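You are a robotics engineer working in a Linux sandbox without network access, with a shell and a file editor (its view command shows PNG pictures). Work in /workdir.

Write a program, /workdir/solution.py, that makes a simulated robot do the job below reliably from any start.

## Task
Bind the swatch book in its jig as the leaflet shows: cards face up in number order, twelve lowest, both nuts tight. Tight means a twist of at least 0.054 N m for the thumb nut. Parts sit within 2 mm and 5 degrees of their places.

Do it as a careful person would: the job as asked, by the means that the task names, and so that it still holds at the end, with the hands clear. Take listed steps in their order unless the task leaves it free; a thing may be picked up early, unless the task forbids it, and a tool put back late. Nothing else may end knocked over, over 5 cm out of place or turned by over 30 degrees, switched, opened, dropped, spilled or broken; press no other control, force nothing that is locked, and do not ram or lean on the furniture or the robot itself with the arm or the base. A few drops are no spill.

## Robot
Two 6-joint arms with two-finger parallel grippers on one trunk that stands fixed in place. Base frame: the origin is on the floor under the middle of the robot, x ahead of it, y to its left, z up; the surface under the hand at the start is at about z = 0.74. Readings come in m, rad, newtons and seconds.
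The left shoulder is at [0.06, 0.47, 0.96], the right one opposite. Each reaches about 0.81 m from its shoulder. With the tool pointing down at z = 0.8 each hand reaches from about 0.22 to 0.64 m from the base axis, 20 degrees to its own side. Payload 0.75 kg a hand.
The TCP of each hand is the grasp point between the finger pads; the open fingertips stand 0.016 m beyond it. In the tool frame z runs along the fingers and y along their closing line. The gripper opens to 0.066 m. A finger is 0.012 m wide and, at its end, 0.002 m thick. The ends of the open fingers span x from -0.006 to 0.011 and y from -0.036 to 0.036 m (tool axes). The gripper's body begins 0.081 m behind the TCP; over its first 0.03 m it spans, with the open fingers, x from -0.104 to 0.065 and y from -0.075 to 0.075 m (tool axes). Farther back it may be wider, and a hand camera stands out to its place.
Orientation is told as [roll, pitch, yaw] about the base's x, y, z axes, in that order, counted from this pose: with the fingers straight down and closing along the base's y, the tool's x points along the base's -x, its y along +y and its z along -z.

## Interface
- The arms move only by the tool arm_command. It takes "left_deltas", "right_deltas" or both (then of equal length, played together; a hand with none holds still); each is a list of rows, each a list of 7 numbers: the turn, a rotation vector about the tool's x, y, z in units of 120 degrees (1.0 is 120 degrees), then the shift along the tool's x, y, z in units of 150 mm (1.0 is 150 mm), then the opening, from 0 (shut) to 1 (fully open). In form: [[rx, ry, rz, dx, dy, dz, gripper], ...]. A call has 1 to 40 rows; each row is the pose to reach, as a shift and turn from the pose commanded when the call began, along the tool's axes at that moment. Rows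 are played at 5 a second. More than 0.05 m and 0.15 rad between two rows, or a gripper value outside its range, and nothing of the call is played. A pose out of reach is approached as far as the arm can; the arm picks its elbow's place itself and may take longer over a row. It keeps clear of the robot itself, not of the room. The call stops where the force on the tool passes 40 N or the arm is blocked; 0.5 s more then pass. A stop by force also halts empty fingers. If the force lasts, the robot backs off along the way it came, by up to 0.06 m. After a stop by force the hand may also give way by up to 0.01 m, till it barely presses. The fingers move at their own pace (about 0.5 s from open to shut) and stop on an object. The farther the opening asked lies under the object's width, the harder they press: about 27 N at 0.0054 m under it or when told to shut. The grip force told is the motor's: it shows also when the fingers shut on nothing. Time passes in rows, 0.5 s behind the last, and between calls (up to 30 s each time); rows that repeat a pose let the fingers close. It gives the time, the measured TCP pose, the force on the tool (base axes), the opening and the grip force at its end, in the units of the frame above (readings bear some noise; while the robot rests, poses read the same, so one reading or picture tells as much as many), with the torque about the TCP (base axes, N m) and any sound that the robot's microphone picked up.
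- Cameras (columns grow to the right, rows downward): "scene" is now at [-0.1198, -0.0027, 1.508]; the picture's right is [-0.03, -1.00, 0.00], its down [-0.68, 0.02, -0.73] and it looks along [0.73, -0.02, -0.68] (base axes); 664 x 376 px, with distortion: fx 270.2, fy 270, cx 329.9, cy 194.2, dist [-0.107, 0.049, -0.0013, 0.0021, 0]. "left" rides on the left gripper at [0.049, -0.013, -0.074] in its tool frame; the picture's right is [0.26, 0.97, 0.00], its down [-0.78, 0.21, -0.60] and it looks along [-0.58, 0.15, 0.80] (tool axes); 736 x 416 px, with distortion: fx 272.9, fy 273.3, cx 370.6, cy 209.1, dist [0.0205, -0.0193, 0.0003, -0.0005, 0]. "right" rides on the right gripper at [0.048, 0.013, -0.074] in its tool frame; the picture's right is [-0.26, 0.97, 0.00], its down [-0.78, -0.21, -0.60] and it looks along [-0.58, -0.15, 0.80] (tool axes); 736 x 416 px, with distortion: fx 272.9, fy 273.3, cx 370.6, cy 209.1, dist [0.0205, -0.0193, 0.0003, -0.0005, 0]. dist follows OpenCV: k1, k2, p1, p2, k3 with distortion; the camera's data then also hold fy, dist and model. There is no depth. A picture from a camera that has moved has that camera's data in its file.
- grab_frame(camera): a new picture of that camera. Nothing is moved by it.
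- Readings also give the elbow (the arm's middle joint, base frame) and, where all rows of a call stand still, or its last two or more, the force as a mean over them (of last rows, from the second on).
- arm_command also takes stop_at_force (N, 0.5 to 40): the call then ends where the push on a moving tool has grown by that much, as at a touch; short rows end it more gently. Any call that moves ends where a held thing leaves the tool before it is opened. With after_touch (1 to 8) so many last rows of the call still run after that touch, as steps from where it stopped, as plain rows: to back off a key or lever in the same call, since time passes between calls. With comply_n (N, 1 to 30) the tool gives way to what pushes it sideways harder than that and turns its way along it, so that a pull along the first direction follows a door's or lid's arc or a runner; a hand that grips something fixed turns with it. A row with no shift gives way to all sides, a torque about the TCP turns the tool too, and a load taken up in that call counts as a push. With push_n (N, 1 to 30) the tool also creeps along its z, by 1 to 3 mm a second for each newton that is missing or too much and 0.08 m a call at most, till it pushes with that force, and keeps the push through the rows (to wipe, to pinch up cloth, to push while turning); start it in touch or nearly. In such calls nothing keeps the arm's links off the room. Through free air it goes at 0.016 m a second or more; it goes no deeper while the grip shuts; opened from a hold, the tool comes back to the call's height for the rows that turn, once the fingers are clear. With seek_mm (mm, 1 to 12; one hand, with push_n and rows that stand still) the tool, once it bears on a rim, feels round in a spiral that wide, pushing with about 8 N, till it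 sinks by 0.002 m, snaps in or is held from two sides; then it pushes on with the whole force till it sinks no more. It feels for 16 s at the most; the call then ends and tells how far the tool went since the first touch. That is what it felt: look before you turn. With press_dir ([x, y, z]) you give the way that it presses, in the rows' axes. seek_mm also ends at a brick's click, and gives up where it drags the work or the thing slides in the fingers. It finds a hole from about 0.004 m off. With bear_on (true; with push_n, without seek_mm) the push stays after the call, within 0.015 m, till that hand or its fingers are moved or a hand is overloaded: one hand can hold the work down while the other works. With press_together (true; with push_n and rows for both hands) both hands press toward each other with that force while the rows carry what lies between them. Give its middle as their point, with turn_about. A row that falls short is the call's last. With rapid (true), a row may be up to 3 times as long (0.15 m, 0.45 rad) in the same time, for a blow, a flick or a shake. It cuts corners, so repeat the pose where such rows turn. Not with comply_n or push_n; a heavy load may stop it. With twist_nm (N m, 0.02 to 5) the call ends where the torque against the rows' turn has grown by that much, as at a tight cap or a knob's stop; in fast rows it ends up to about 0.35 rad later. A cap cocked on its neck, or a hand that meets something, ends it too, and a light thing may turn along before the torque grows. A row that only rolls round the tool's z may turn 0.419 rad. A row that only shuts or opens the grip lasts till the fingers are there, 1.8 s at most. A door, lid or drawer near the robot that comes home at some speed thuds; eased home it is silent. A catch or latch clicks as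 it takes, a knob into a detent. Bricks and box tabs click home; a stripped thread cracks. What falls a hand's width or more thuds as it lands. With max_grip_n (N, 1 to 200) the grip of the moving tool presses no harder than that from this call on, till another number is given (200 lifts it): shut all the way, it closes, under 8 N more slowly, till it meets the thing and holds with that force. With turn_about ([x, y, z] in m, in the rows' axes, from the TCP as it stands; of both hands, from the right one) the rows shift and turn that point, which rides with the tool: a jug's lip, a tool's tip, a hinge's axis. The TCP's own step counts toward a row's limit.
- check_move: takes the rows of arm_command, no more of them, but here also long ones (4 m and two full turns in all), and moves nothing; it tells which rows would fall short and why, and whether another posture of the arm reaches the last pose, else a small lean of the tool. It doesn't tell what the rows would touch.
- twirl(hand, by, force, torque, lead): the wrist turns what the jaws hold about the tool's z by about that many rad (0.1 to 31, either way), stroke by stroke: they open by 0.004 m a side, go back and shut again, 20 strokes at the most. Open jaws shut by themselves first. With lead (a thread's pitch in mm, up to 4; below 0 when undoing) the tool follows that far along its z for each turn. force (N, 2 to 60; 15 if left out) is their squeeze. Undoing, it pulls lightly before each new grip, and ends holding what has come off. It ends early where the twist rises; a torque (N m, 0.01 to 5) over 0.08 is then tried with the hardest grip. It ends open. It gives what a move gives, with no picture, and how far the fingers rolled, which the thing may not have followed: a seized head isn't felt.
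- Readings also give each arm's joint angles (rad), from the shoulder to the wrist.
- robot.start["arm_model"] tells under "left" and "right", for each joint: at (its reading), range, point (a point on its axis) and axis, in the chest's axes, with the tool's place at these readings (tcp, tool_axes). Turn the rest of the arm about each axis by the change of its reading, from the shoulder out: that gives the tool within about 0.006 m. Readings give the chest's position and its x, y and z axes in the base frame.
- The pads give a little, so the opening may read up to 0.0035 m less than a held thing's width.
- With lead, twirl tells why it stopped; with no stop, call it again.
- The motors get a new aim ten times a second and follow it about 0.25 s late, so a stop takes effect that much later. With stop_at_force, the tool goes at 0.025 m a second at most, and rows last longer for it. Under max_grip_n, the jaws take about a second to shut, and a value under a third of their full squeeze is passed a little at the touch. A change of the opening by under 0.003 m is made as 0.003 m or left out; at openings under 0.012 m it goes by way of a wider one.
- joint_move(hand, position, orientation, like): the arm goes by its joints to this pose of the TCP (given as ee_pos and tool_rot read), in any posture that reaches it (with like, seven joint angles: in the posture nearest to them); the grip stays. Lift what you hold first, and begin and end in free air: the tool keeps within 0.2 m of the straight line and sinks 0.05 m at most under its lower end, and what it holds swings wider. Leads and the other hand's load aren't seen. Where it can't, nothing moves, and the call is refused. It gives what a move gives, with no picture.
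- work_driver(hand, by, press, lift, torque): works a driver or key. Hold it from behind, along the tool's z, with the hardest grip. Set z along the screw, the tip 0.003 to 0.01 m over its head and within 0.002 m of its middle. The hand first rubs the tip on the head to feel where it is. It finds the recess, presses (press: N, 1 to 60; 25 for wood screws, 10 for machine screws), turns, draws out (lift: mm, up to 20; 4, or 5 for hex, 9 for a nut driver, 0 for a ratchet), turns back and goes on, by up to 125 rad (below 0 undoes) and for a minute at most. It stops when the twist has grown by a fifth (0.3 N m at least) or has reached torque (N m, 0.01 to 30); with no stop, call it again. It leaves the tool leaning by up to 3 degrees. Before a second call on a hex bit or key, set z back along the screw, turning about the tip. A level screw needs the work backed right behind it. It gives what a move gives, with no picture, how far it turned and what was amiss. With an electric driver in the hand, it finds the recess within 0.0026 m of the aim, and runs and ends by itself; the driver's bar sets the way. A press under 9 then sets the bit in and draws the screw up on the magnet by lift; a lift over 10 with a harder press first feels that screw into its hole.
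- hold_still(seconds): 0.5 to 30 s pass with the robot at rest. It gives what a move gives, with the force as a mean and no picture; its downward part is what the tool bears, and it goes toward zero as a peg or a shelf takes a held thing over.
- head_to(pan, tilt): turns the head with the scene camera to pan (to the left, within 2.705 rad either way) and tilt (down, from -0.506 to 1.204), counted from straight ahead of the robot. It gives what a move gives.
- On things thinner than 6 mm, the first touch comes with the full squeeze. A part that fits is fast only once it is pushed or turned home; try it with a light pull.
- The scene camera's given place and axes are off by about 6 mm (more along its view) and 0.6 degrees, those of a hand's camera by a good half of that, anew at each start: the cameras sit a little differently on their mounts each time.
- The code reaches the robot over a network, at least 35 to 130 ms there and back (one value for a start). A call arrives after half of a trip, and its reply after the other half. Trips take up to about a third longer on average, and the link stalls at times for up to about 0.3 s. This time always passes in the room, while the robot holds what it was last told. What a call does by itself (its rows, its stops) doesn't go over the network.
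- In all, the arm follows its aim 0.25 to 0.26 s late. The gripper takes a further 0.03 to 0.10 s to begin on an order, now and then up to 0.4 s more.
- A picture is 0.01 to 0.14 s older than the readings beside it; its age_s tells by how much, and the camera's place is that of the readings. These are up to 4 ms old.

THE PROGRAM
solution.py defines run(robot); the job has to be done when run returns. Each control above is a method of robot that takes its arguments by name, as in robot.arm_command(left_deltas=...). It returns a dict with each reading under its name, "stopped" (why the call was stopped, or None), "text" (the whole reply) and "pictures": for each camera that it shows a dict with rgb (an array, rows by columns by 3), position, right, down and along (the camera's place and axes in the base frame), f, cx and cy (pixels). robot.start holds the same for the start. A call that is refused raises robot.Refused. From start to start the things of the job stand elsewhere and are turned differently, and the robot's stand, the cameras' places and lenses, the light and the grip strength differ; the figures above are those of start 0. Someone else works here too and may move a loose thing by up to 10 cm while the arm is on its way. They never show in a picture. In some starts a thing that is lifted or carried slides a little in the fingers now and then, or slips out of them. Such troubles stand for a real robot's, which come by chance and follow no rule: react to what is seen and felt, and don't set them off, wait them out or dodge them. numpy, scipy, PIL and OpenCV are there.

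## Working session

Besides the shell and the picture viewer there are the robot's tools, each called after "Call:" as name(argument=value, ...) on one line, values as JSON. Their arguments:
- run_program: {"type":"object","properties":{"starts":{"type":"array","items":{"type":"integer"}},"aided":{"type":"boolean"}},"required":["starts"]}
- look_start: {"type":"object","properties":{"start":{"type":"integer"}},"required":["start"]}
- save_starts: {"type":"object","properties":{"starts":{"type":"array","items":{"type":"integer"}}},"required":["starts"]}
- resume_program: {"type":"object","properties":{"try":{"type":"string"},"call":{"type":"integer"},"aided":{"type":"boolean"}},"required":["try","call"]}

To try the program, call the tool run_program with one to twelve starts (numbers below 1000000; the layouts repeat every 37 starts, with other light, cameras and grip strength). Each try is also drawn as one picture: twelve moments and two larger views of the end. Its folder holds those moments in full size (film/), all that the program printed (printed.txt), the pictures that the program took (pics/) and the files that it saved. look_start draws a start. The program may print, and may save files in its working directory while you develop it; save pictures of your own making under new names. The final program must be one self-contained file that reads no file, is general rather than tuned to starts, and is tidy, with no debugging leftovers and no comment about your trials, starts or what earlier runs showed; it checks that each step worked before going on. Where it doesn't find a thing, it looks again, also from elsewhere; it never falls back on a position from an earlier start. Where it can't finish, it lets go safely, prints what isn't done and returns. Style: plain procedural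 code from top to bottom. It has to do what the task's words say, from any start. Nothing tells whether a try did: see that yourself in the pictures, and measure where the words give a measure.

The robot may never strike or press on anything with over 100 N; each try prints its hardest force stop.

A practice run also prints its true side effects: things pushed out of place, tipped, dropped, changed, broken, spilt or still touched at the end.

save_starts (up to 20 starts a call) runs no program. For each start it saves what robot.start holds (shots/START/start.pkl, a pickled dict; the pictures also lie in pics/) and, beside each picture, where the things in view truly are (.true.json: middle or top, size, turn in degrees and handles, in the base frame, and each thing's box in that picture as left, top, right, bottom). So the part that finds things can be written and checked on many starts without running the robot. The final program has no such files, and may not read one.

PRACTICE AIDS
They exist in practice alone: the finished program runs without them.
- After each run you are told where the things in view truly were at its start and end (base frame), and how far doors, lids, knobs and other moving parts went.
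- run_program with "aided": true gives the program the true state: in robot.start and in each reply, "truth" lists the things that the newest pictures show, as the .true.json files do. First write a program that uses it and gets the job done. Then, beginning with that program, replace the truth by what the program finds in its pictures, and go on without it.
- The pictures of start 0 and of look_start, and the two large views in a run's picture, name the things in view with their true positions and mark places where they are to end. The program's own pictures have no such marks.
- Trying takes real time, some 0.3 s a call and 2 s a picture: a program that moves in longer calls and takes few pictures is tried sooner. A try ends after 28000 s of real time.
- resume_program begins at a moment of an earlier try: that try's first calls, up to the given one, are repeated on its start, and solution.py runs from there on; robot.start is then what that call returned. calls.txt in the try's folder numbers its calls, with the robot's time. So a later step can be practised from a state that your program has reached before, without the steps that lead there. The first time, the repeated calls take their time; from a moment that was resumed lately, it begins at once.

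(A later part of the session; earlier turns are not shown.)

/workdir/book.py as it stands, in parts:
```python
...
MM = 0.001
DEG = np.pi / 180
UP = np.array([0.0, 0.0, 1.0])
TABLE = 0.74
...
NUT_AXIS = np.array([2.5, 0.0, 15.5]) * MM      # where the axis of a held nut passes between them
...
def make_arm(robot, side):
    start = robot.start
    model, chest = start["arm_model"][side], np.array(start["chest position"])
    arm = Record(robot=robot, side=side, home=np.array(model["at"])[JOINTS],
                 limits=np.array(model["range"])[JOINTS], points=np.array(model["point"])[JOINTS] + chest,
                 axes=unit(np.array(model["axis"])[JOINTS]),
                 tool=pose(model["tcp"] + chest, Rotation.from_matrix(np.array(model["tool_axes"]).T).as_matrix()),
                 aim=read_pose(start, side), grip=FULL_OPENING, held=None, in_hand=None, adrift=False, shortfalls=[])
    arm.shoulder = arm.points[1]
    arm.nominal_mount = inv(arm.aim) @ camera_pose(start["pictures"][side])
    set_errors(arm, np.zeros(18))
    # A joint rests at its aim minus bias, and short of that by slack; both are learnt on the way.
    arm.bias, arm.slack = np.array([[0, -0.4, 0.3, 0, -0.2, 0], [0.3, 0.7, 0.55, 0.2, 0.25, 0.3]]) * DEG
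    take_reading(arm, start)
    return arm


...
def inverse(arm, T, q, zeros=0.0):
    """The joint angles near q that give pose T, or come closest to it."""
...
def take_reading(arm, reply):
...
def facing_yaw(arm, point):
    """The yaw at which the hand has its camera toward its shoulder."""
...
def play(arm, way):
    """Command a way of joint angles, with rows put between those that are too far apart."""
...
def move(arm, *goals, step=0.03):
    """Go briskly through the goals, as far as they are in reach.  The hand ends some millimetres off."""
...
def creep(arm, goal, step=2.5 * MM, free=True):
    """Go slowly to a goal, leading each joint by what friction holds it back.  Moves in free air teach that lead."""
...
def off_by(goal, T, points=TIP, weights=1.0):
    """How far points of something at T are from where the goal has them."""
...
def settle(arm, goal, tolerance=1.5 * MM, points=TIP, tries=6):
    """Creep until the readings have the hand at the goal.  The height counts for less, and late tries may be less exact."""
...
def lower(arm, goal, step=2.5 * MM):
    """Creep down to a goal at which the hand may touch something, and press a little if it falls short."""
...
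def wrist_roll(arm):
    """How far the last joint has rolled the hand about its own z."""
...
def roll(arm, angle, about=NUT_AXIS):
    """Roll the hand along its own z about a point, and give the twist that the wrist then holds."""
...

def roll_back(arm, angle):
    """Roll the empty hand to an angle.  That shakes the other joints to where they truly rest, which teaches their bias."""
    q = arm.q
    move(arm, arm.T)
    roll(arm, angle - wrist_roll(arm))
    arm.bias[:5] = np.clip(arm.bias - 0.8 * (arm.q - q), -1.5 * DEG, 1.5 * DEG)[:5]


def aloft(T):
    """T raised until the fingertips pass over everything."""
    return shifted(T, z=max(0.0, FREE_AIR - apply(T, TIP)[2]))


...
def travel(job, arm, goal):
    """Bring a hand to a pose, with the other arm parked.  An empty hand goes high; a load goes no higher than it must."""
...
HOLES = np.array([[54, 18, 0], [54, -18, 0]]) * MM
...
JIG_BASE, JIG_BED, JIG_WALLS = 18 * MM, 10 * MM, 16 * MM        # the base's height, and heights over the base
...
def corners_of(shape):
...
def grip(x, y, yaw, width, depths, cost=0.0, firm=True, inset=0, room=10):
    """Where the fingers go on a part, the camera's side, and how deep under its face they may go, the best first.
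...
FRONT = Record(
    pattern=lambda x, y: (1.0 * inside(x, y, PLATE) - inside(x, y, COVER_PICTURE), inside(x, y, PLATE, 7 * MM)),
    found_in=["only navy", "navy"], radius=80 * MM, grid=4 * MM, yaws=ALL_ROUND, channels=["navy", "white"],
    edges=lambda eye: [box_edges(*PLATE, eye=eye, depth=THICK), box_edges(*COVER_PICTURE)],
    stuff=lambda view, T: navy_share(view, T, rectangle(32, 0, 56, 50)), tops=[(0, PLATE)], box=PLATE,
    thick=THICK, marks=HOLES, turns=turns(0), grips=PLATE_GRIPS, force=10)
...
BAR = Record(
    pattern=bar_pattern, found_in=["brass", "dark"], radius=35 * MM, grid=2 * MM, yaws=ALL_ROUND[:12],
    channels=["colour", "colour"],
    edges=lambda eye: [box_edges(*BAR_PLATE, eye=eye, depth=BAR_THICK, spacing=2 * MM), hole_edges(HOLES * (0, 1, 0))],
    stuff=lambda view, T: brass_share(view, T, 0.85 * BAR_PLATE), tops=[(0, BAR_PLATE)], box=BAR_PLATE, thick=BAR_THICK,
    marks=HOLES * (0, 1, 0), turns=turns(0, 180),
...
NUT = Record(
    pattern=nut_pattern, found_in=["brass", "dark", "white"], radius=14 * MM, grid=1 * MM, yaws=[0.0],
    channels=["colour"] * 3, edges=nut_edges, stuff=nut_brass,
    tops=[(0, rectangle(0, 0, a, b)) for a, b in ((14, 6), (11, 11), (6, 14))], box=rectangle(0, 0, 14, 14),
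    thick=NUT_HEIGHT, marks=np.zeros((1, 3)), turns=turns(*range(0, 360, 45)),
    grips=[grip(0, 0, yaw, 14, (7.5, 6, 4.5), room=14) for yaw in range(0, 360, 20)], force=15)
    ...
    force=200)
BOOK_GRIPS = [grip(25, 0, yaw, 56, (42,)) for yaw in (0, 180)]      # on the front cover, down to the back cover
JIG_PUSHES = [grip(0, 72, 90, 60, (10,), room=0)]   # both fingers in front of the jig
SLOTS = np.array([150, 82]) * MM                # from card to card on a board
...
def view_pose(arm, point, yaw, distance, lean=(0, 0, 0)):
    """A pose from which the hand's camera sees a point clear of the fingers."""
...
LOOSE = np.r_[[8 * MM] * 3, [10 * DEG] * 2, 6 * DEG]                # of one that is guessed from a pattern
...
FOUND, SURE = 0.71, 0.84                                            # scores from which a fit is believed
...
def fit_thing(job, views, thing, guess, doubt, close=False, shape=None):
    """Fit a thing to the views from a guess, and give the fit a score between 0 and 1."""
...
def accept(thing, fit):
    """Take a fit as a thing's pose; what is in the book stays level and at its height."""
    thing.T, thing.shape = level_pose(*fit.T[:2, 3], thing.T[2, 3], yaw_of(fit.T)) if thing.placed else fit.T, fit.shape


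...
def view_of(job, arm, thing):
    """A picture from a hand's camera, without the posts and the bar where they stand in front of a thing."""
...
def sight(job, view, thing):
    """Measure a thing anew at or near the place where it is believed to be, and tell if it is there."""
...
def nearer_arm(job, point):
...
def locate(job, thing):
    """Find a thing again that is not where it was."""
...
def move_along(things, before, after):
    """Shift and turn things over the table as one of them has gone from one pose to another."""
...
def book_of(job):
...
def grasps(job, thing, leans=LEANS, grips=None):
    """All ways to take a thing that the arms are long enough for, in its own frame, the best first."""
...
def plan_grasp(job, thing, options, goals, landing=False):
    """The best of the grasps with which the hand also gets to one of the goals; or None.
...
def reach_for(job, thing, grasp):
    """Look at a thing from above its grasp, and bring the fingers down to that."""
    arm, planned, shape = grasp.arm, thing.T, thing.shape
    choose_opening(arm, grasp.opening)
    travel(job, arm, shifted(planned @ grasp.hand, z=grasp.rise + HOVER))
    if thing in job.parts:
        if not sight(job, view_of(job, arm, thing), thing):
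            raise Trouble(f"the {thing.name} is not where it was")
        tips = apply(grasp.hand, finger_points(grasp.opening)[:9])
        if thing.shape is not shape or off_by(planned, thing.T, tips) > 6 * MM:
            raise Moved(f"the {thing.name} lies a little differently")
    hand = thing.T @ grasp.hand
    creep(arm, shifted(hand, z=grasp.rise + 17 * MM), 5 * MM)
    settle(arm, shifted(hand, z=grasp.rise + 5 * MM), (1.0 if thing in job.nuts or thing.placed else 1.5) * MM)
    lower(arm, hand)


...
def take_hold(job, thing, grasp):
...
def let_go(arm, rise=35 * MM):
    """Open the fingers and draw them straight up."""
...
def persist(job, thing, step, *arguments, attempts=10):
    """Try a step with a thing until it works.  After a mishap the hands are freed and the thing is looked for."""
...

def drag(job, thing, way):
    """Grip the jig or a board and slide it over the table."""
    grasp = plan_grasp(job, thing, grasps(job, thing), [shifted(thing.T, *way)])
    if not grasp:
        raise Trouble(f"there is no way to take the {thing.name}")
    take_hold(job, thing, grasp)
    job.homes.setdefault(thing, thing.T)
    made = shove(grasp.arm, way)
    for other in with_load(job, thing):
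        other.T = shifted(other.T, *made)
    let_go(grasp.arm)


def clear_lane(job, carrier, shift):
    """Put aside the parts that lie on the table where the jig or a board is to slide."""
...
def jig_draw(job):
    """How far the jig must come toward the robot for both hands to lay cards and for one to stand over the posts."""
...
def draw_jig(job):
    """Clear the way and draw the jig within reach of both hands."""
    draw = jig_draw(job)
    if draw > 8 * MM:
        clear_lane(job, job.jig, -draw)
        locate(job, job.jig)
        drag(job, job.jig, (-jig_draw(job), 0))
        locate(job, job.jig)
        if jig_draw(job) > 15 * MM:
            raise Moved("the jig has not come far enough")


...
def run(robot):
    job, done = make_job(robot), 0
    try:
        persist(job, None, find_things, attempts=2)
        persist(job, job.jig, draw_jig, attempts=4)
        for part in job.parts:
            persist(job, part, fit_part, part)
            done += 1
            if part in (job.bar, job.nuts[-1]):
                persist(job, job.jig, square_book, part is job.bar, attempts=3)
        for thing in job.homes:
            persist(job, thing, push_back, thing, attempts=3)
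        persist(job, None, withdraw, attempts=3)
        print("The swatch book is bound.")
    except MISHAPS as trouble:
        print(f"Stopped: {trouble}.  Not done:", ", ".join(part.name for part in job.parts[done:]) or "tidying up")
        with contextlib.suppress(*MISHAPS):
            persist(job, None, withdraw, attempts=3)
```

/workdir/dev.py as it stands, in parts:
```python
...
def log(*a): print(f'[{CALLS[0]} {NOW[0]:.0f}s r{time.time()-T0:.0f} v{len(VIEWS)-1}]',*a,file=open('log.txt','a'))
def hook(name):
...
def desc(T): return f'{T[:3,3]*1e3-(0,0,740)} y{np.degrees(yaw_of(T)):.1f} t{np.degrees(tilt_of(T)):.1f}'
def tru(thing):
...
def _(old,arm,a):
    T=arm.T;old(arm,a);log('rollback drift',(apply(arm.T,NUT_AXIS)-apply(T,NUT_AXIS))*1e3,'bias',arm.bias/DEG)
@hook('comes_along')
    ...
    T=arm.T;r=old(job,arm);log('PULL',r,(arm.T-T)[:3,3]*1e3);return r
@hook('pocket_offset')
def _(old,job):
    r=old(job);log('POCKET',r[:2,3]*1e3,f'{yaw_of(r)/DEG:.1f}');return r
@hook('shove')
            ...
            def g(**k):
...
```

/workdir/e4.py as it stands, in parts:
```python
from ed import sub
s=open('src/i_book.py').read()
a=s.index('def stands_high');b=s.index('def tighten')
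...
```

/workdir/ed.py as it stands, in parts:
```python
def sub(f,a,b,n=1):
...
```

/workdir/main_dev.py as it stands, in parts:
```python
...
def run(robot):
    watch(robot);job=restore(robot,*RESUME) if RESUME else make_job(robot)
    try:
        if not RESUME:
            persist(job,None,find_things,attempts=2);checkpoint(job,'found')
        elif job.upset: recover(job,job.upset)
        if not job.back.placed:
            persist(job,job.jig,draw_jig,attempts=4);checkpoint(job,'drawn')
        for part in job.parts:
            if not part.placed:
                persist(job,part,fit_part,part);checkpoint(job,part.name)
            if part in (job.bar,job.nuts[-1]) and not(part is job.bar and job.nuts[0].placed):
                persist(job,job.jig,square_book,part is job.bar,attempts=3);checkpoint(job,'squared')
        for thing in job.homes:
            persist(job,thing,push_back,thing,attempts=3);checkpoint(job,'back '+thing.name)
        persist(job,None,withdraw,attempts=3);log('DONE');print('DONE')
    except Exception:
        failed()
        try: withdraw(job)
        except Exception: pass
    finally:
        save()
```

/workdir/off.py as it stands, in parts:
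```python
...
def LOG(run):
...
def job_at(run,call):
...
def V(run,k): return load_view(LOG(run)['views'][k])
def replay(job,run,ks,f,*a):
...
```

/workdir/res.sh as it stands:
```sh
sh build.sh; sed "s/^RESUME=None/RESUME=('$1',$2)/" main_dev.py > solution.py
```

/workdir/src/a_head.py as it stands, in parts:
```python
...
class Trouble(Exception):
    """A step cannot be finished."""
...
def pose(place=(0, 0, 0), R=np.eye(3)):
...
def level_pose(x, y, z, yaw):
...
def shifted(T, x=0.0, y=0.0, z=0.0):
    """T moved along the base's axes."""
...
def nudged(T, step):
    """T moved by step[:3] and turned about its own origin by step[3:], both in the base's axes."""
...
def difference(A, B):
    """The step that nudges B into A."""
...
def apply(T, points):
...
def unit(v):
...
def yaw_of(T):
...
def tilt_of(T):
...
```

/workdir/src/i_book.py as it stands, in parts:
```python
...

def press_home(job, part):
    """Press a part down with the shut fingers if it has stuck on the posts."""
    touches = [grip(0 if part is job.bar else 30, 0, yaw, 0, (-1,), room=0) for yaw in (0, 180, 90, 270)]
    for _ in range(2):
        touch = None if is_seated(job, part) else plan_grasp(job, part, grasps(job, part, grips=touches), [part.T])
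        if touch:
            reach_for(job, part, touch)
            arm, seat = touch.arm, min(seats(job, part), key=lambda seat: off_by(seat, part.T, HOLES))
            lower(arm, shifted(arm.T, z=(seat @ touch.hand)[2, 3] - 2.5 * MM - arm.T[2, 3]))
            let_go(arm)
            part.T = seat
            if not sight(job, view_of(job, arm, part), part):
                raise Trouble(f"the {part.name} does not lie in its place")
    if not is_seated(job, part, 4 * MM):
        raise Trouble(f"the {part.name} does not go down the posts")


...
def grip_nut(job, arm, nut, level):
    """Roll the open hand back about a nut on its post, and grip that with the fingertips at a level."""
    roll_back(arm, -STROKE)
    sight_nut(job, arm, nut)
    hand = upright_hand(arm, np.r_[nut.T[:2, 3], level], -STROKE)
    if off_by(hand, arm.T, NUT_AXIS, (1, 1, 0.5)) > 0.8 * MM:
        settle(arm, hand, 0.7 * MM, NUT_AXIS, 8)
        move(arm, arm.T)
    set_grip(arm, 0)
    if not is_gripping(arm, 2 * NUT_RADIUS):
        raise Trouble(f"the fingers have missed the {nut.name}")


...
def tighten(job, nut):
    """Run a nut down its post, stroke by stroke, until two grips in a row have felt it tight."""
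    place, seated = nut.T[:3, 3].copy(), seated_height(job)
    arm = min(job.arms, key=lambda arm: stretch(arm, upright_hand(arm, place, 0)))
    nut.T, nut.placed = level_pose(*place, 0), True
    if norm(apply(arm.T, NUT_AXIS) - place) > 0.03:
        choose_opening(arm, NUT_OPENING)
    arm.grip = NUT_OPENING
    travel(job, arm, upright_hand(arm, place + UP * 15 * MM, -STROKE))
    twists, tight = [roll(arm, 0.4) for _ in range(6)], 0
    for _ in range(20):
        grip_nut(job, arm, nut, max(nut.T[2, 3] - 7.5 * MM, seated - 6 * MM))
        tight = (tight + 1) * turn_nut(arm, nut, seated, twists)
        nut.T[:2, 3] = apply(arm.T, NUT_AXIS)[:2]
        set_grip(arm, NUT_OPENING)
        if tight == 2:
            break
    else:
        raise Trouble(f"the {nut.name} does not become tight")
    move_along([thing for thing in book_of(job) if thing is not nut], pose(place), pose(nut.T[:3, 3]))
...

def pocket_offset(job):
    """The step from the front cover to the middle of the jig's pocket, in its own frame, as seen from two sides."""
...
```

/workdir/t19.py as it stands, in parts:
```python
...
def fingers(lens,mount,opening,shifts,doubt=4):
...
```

```bash
cd /workdir; cat > t32.py <<'EOF'
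from off import *
for run in '038_start184 038_start162 038_start149 040_start180 040_start164 040_start172 033_start39'.split():
    L=LOG(run);job=job_at(run,5000);VIEWS.append(dict(marks=[]));print(run)
    ks=[k for k,d in enumerate(L['views']) if d['tag']=='view_of' and len(d['marks'])>1 and [m[0] for m in d['marks']][:2]==['FRONT','JIG']]
    for k in [k for k in ks if k+1 in ks]:
        T=L['views'][k+1]['marks'][0][1];g=level_pose(*T[:2,3],.8085,yaw_of(T));job.bar.T=g@pose((.054,0,.005));vs=[]
        for j in(k,k+1):
            book.hand_view=lambda a:V(run,j);vs.append(view_of(job,None,job.front))
        f=fit_thing(job,vs,job.front,g,LOOSE,True);l=fit_thing(job,vs,job.front,g,LEVEL,True);s=[fit_thing(job,[v],job.front,g,LOOSE,True) for v in vs]
        print('  ',k,f'{f.score:.2f} lev {l.score:.2f}',desc(f.T),(apply(f.T,corners_of(FRONT)[::2])[:,2]*1e3-808.5).round(1),[f'{x.score:.2f} z{x.T[2,3]*1e3-740:.1f} t{tilt_of(x.T)/DEG:.1f}' for x in s])
EOF
python t32.py
```

```text
038_start184
   167 0.98 lev 1.00 [420.9   57.5   68.81] y91.3 t1.7 [-0.5  1.1 -0.5  1.2] ['1.00 z65.3 t1.1', '0.99 z67.5 t2.9']
   170 0.98 lev 0.99 [419.65  56.99  68.57] y89.0 t0.3 [ 0.3  0.4 -0.3 -0.1] ['1.00 z65.2 t0.7', '0.99 z67.6 t2.9']
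   221 0.98 lev 0.97 [409.5   71.95  68.51] y96.1 t1.6 [-0.5  1.  -1.   0.6] ['0.99 z66.5 t1.8', '1.00 z67.3 t3.5']
   224 0.88 lev 0.95 [409.28  72.16  67.55] y96.5 t2.3 [-2.2  0.1 -2.   0.3] ['0.95 z64.6 t0.8', '1.00 z67.2 t3.0']
   227 0.92 lev 0.96 [408.64  72.02  68.68] y96.1 t1.0 [-0.   0.9 -0.6  0.4] ['0.91 z65.3 t0.9', '0.99 z67.5 t3.2']
038_start162
   159 0.99 lev 1.00 [412.65 -87.88  68.66] y89.6 t0.7 [ 0.1  0.7 -0.4  0.2] ['0.99 z65.9 t1.4', '1.00 z67.2 t2.7']
   162 0.99 lev 0.99 [412.33 -88.54  68.04] y89.1 t0.6 [-0.3  0.2 -1.1 -0.6] ['1.00 z65.6 t1.0', '0.94 z67.4 t3.1']
   221 1.00 lev 1.00 [410.71 -87.37  68.68] y89.3 t0.5 [ 0.3  0.7 -0.3  0.1] ['1.00 z66.0 t1.6', '1.00 z67.2 t3.0']
038_start149
   139 0.99 lev 1.00 [403.65  61.66  69.26] y90.1 t0.8 [0.3 1.1 0.4 1.2] ['1.00 z65.9 t1.0', '1.00 z67.3 t2.6']
   142 1.00 lev 1.00 [403.77  61.29  69.03] y89.9 t0.6 [0.3 0.9 0.2 0.8] ['1.00 z66.3 t0.5', '1.00 z67.6 t2.6']
   174 1.00 lev 0.99 [396.94  73.74  69.05] y92.3 t0.5 [0.6 1.  0.1 0.5] ['1.00 z66.2 t1.1', '1.00 z67.6 t2.2']
040_start180
   219 0.98 lev 0.99 [390.01 -42.35  68.72] y91.6 t0.4 [ 0.   0.5 -0.   0.4] ['1.00 z66.6 t1.4', '0.98 z67.9 t2.5']
   222 1.00 lev 1.00 [388.17 -43.96  68.82] y90.1 t0.7 [ 0.6  1.1 -0.4  0. ] ['1.00 z66.3 t1.4', '1.00 z67.9 t2.7']
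   225 0.96 lev 0.96 [387.9  -43.73  68.39] y89.3 t0.6 [-0.4  0.2 -0.4  0.2] ['1.00 z66.7 t1.2', '0.97 z68.1 t2.8']
   258 0.93 lev 0.93 [373.38 -27.35  68.54] y92.3 t0.8 [-0.8 -0.1  0.2  0.9] ['1.00 z66.3 t1.6', '0.88 z67.7 t2.4']
040_start164
   222 1.00 lev 0.99 [441.51  12.68  68.2 ] y92.1 t0.9 [-0.5  0.4 -1.  -0.1] ['1.00 z65.6 t0.4', '1.00 z66.5 t2.2']
   225 1.00 lev 1.00 [440.78  14.7   68.52] y91.5 t1.1 [ 0.5  1.3 -1.3 -0.5] ['1.00 z66.0 t0.4', '1.00 z66.5 t1.8']
   228 0.99 lev 1.00 [439.78  15.89  68.78] y91.5 t1.0 [ 0.3  1.2 -0.6  0.3] ['1.00 z65.7 t0.3', '1.00 z66.5 t2.2']
   276 0.99 lev 0.47 [419.27  30.05  72.8 ] y88.8 t3.2 [7.7 8.  0.6 0.9] ['0.98 z69.9 t3.4', '1.00 z70.9 t4.0']
   281 0.99 lev 0.58 [419.61  30.05  72.38] y88.8 t3.0 [7.3 7.3 0.4 0.5] ['1.00 z69.3 t3.3', '1.00 z70.9 t3.9']
   288 1.00 lev 0.55 [419.31  29.92  72.66] y88.9 t3.1 [7.6 7.8 0.5 0.7] ['1.00 z69.4 t3.3', '1.00 z70.8 t3.8']
040_start172
   147 1.00 lev 1.00 [426.57   9.13  69.31] y90.1 t0.9 [ 0.9  1.6 -0.   0.7] ['1.00 z65.9 t0.7', '1.00 z67.0 t2.3']
   150 0.99 lev 1.00 [427.09   7.99  69.46] y90.2 t1.2 [0.6 1.8 0.2 1.3] ['1.00 z66.0 t0.3', '0.99 z66.5 t2.3']
   195 0.97 lev 0.53 [423.65  14.26  73.32] y89.7 t5.8 [ 4.3  9.7 -0.   5.3] ['0.99 z70.4 t3.3', '0.99 z71.4 t6.7']
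   201 0.97 lev 0.53 [423.49  14.24  73.81] y89.6 t6.4 [ 4.6 10.5  0.1  6.1] ['1.00 z69.4 t4.2', '0.99 z71.3 t6.9']
   207 0.97 lev 0.53 [423.39  14.09  73.46] y89.7 t6.1 [ 4.5 10.1 -0.2  5.5] ['0.99 z69.4 t4.1', '0.99 z71.1 t7.2']
033_start39
   151 1.00 lev 1.00 [434.5    9.12  68.67] y89.5 t0.4 [ 0.3  0.6 -0.3  0. ] ['1.00 z64.8 t0.6', '1.00 z66.6 t2.4']
   154 0.97 lev 1.00 [434.71   9.48  68.32] y90.2 t1.2 [-0.9  0.3 -0.6  0.5] ['1.00 z64.2 t0.6', '1.00 z66.6 t2.1']
   158 0.93 lev 0.95 [434.41  10.23  67.44] y90.0 t1.6 [-0.4  0.8 -2.9 -1.7] ['1.00 z65.0 t0.5', '1.00 z66.4 t2.5']
   162 0.98 lev 1.00 [434.19  10.    68.29] y90.1 t1.1 [ 0.3  1.  -1.4 -0.8] ['1.00 z65.1 t0.5', '1.00 z66.9 t2.4']
   165 1.00 lev 1.00 [434.05   9.39  68.96] y90.3 t0.6 [ 0.7  1.2 -0.2  0.2] ['1.00 z64.8 t0.7', '1.00 z66.5 t2.4']
   201 1.00 lev 1.00 [425.9   22.18  68.27] y94.4 t1.0 [-0.3  0.6 -1.1 -0.1] ['1.00 z64.8 t1.0', '1.00 z66.1 t2.4']
```

```bash
cd /workdir; cat > e23.py <<'EOF'
from ed import sub
# rest lead for rolls
sub('b','''def roll_back(arm, angle):
    """Roll the empty hand to an angle.  That shakes the other joints to where they truly rest, which teaches their bias."""
    q = arm.q
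    move(arm, arm.T)
    roll(arm, angle - wrist_roll(arm))
    arm.bias[:5] = np.clip(arm.bias - 0.8 * (arm.q - q), -1.5 * DEG, 1.5 * DEG)[:5]
''','''def learn_rest(arm, weight):
    """A roll shakes the other joints loose from their friction: note how far from their aims they have come to rest."""
    arm.rest += weight * (inverse(arm, arm.aim, arm.q) - arm.q - arm.rest)


def relax(arm):
    """Command the aim at which a roll leaves the hand where it is."""
    play(arm, [arm.q + arm.rest])


def roll_back(arm, angle):
    """Roll the empty hand back to an angle, after a stroke the other way."""
    learn_rest(arm, 0.35)
    relax(arm)
    roll(arm, angle - wrist_roll(arm))
    learn_rest(arm, 0.45)
''')
sub('b','''    take_reading(arm, start)
    return arm''','''    arm.rest = arm.bias.copy()
    take_reading(arm, start)
    return arm''')
sub('b','''def aloft(T):''','''def over(hand, height):
    """A hand pose raised in the plane between its fingers."""
    return shifted(hand, *height * unit(UP - hand[2, 1] * hand[:3, 1]))


def aloft(T):''')
sub('h','''    creep(arm, shifted(hand, z=grasp.rise + 17 * MM), 5 * MM)
    settle(arm, shifted(hand, z=grasp.rise + 5 * MM), (1.0''','''    creep(arm, over(hand, grasp.rise + 17 * MM), 5 * MM)
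    settle(arm, over(hand, grasp.rise + 5 * MM), (1.0''')
sub('i','''        settle(arm, hand, 0.7 * MM, NUT_AXIS, 8)
        move(arm, arm.T)
''','''        settle(arm, hand, 0.7 * MM, NUT_AXIS, 8)
        relax(arm)
''')
sub('i','''    twists, tight = [roll(arm, 0.4) for _ in range(6)], 0
''','''    twists, tight = [roll(arm, 0.4) for _ in range(6)], 0
    learn_rest(arm, 1.0)
''')
# a book that has ridden up
sub('f','''    """Take a fit as a thing's pose; what is in the book stays level and at its height."""
    thing.T, thing.shape = level_pose(*fit.T[:2, 3], thing.T[2, 3], yaw_of(fit.T)) if thing.placed else fit.T, fit.shape
''','''    """Take a fit as a thing's pose; what is in the book keeps its height and tilt."""
    if thing.placed:
        move_along([thing], thing.T, fit.T)
    else:
        thing.T, thing.shape = fit.T, fit.shape
''')
sub('j','''        press_home(job, part)
    part.placed = True
''','''        press_home(job, part)
    part.T, part.placed = level_pose(*part.T[:3, 3], yaw_of(part.T)), True
''')
s=open('src/i_book.py').read();s=s[:s.index('def pocket_offset')]+'''COVER_SEAT = TABLE + JIG_BASE + JIG_BED + 40.5 * MM     # the height of the front cover's face


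def rides_up(cover):
    """Does the book rest on a wall of the jig's pocket, going by its front cover's pose?"""
    return apply(cover, corners_of(FRONT))[:, 2].max() > COVER_SEAT + 4 * MM


def step_to_seat(job):
    """Look at the book from two sides.  Gives the step that nudges it down into the middle of the jig's pocket."""
    cover, point, views, steps = job.front, job.front.T[:3, 3], [], []
    arm = nearer_arm(job, point)
    for swing in (-80 * DEG, 80 * DEG):
        travel(job, arm, view_pose(arm, point - UP * 0.03, facing_yaw(arm, point) + swing, 0.22))
        views.append(view_of(job, arm, cover))
    fit = fit_thing(job, views, cover, cover.T, LOOSE, True)
    if fit.score > FOUND:
        cover.T = fit.T if rides_up(fit.T) else level_pose(*fit.T[:2, 3], COVER_SEAT, yaw_of(fit.T))
    for view in views:
        if sight(job, view, cover) and sight(job, view, job.jig):
            steps.append(difference(level_pose(*job.jig.T[:2, 3], COVER_SEAT, yaw_of(job.jig.T)), cover.T))
    if not steps:
        raise Trouble("the book is not where it was")
    return np.mean(steps, 0)


def shift_book(job, step):
    """Squeeze the sheets flush and nudge the book by a step.  If it has ridden up, it is lifted off the walls for that."""
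    cover = job.front
    grasp = plan_grasp(job, cover, grasps(job, cover, grips=BOOK_GRIPS), [nudged(cover.T, step)])
    if not grasp:
        raise Trouble("there is no way to take the book")
    take_hold(job, cover, grasp)
    seat, lifted = nudged(cover.T, step), rides_up(cover.T)
    settle(grasp.arm, shifted(seat @ grasp.hand, z=7 * MM * lifted), 0.5 * MM, tries=5)
    if lifted:
        lower(grasp.arm, seat @ grasp.hand, 1.2 * MM)
    move_along(book_of(job)[1:], cover.T, seat)
    cover.T = level_pose(*seat[:2, 3], COVER_SEAT, yaw_of(seat))
    let_go(grasp.arm, grasp.rise + 10 * MM)


def square_book(job, last):
    """See that the book lies on the jig's bed.  Before and after the nuts it is centred; before them, squeezed in any case."""
    for count in range(6):
        step = step_to_seat(job)
        centred = off_by(nudged(job.front.T, step), job.front.T, [np.zeros(3), HOLES.mean(0)]) < 1.25 * MM
        if not rides_up(job.front.T) and (count or last is not job.bar) and (centred or count > 2 or last is job.nuts[0]):
            return
        shift_book(job, step)
    raise Trouble("the book does not go down into the jig")


'''
open('src/i_book.py','w').write(s)
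sub('d','BOOK_GRIPS = [grip(25, 0, yaw, 56, (42,))','BOOK_GRIPS = [grip(25, 0, yaw, 56, (42, 34))')
sub('d','''JIG_PUSHES = ''','''JIG_ENDS = [[grip(x, 0, yaw, 5, (-11.5,), room=18) for yaw in (90, 270)] for x in (69.5, -69.5)]     # on its two walls
JIG_PUSHES = ''')
sub('j','''            if part in (job.bar, job.nuts[-1]):
                persist(job, job.jig, square_book, part is job.bar, attempts=3)
''','''            if part.shape in (BAR, NUT):
                persist(job, job.jig, square_book, part, attempts=3)
''')
sub('j','''def drag(job, thing, way):
    """Grip the jig or a board and slide it over the table."""
    grasp = plan_grasp(job, thing, grasps(job, thing), [shifted(thing.T, *way)])
''','''def drag(job, thing, way, grips=None):
    """Grip the jig or a board and slide it over the table."""
    grasp = plan_grasp(job, thing, grasps(job, thing, grips=grips), [shifted(thing.T, *way)])
''')
sub('j','''    """Clear the way and draw the jig within reach of both hands."""
    draw = jig_draw(job)
    if draw > 8 * MM:
        clear_lane(job, job.jig, -draw)
        locate(job, job.jig)
        drag(job, job.jig, (-jig_draw(job), 0))
        locate(job, job.jig)
        if jig_draw(job) > 15 * MM:
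''','''    """Clear the way and draw the jig within reach of both hands; a little at a time by its ends, while it is very far off."""
    jig = job.jig
    if jig_draw(job) > 8 * MM:
        clear_lane(job, jig, -jig_draw(job))
        locate(job, jig)
        is_near = plan_grasp(job, jig, grasps(job, jig), [jig.T])
        for grips in [jig.shape.grips] if is_near else JIG_ENDS:
            drag(job, jig, (-jig_draw(job) if is_near else -30 * MM, 0), grips)
            locate(job, jig)
        if jig_draw(job) > 15 * MM:
''')
sub('j','draw_jig, attempts=4)','draw_jig, attempts=8)')
sub('dev.py','''@hook('pocket_offset')
def _(old,job):
    r=old(job);log('POCKET',r[:2,3]*1e3,f'{yaw_of(r)/DEG:.1f}');return r''','''@hook('step_to_seat')
def _(old,job):
    r=old(job);log('POCKET',r[:3]*1e3,r[3:]/DEG,'UP'*int(rides_up(job.front.T)),tru(job.front),tru(job.jig));return r''')
sub('dev.py',"'bias',arm.bias/DEG)","'rest',arm.rest/DEG,'bias',arm.bias/DEG)")
sub('main_dev.py','''            if part in (job.bar,job.nuts[-1]) and not(part is job.bar and job.nuts[0].placed):
                persist(job,job.jig,square_book,part is job.bar,attempts=3)''','''            if part.shape in (BAR,NUT) and not(part is not job.nuts[1] and job.parts[job.parts.index(part)+1].placed):
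                persist(job,job.jig,square_book,part,attempts=3)''')
sub('main_dev.py','attempts=4','attempts=8')
EOF
python e23.py; sh build.sh; python -c "import dev"; cat res.sh; cat > t33.py <<'EOF'
from off import *
for run,call,ks in(('040_start164',1284,(276,277)),('040_start172',1071,(195,196)),('040_start164',863,(222,223))):
    job=job_at(run,call);st,vs=replay(job,run,ks,book.step_to_seat);c=job.front
    print(run,st[:3]*1e3,st[3:]/DEG,rides_up(c.T),desc(c.T))
    g=plan_grasp(job,c,grasps(job,c,grips=BOOK_GRIPS),[nudged(c.T,st)]);print(g and (g.arm.side,g.total,g.depth,g.opening,tilt_of(g.hand)/DEG))
job=job_at('040_start197',167);j=job.jig;T0=j.T
for x in(.6,.62,.635):
  for y in(-.09,-.04,.01):
    j.T=level_pose(x,y,T0[2,3],yaw_of(T0));print(x,y,[(g.arm.side[0],round(g.total,1),round(tilt_of(g.hand)/DEG)) if (g:=plan_grasp(job,j,grasps(job,j,grips=gr),[shifted(j.T,-.03)])) else None for gr in [None]+JIG_ENDS])
EOF
python t33.py
```

```text
sh build.sh; sed "s/^RESUME=None/RESUME=('$1',$2)/" main_dev.py > solution.py
040_start164 [ 6.73  1.22 -4.31] [ 3.14 -0.27  6.38] True [419.47  30.11  72.81] y88.8 t3.1
('left', np.float64(0.09617893858463822), np.float64(0.042), 0.066, np.float64(0.0))
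040_start172 [-0.76 -0.6  -4.78] [ 2.11 -5.3   2.69] True [423.86  14.33  73.28] y89.7 t5.7
('left', np.float64(0.8870851494883915), np.float64(0.034), 0.066, np.float64(4.999999999999992))
040_start164 [-1.6   0.15 -0.  ] [ 0.    0.   -0.77] False [441.57  12.62  68.5 ] y92.2 t0.0
('left', np.float64(1.0140735775791216), np.float64(0.034), 0.066, np.float64(10.000000000000012))
0.6 -0.09 [('r', np.float64(5.1), 30), None, ('r', np.float64(0.9), 20)]
0.6 -0.04 [None, ('l', np.float64(6.2), 45), ('r', np.float64(2.0), 30)]
0.6 0.01 [None, ('l', np.float64(3.1), 35), ('r', np.float64(4.3), 40)]
0.62 -0.09 [None, None, ('r', np.float64(1.4), 25)]
0.62 -0.04 [None, None, ('r', np.float64(2.9), 35)]
0.62 0.01 [None, ('l', np.float64(4.2), 40), ('r', np.float64(5.6), 45)]
0.635 -0.09 [None, None, ('r', np.float64(1.9), 30)]
0.635 -0.04 [None, None, ('r', np.float64(3.6), 40)]
0.635 0.01 [None, ('l', np.float64(5.1), 40), ('r', np.float64(6.8), 50)]
```

```bash
cd /workdir && ls && wc -l src/*.py
```

```text
__pycache__
an1.py
an2.py
an3.py
an4.py
an5.py
an6.py
an7.py
an8.py
b36.py
bo.py
book.py
boxfit.py
build.sh
col.pkl
dev.py
dry.out
dry.py
dry2.py
e1.py
e10.py
e11.py
e12.py
e13.py
e14.py
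e2.py
e20.py
e21.py
e22.py
e23.py
e3.py
e4.py
e5.py
e6.py
e7.py
e8.py
e9.py
ed.py
fing.pkl
fing.py
j1.py
l.sh
lay.py
lg.sh
ly.py
ly2.py
ly3.py
main_dev.py
main_drop.py
main_log.py
mont.py
nd.py
nf.py
nf2.py
nf3.py
nf4.py
nf5.py
nr.pkl
nr.py
nr2.py
nz.py
off.py
pics
reach.py
rect.py
res.sh
runs
shots
show.py
solution.py
src
src_v1
src_v2
src_v3
src_v4
src_v5
start0
t1.py
t10.py
t11.py
t12.py
t13.py
t14.py
t15.py
t16.py
t17.py
t18.py
t19.py
t2.py
t20.py
t21.py
t22.py
t23.py
t24.py
t25.py
t26.py
t27.py
t28.py
t29.py
t3.py
t30.py
t31.py
t32.py
t33.py
t4.py
t5.py
t6.py
t7.py
t8.py
t9.py
tab.py
tr.sh
vis.py
   106 src/a_head.py
   311 src/b_arm.py
   214 src/c_vision.py
   221 src/d_shapes.py
   124 src/e_survey.py
   282 src/f_find.py
   164 src/g_plan.py
   219 src/h_hand.py
   321 src/i_book.py
   210 src/j_job.py
  2172 total
```

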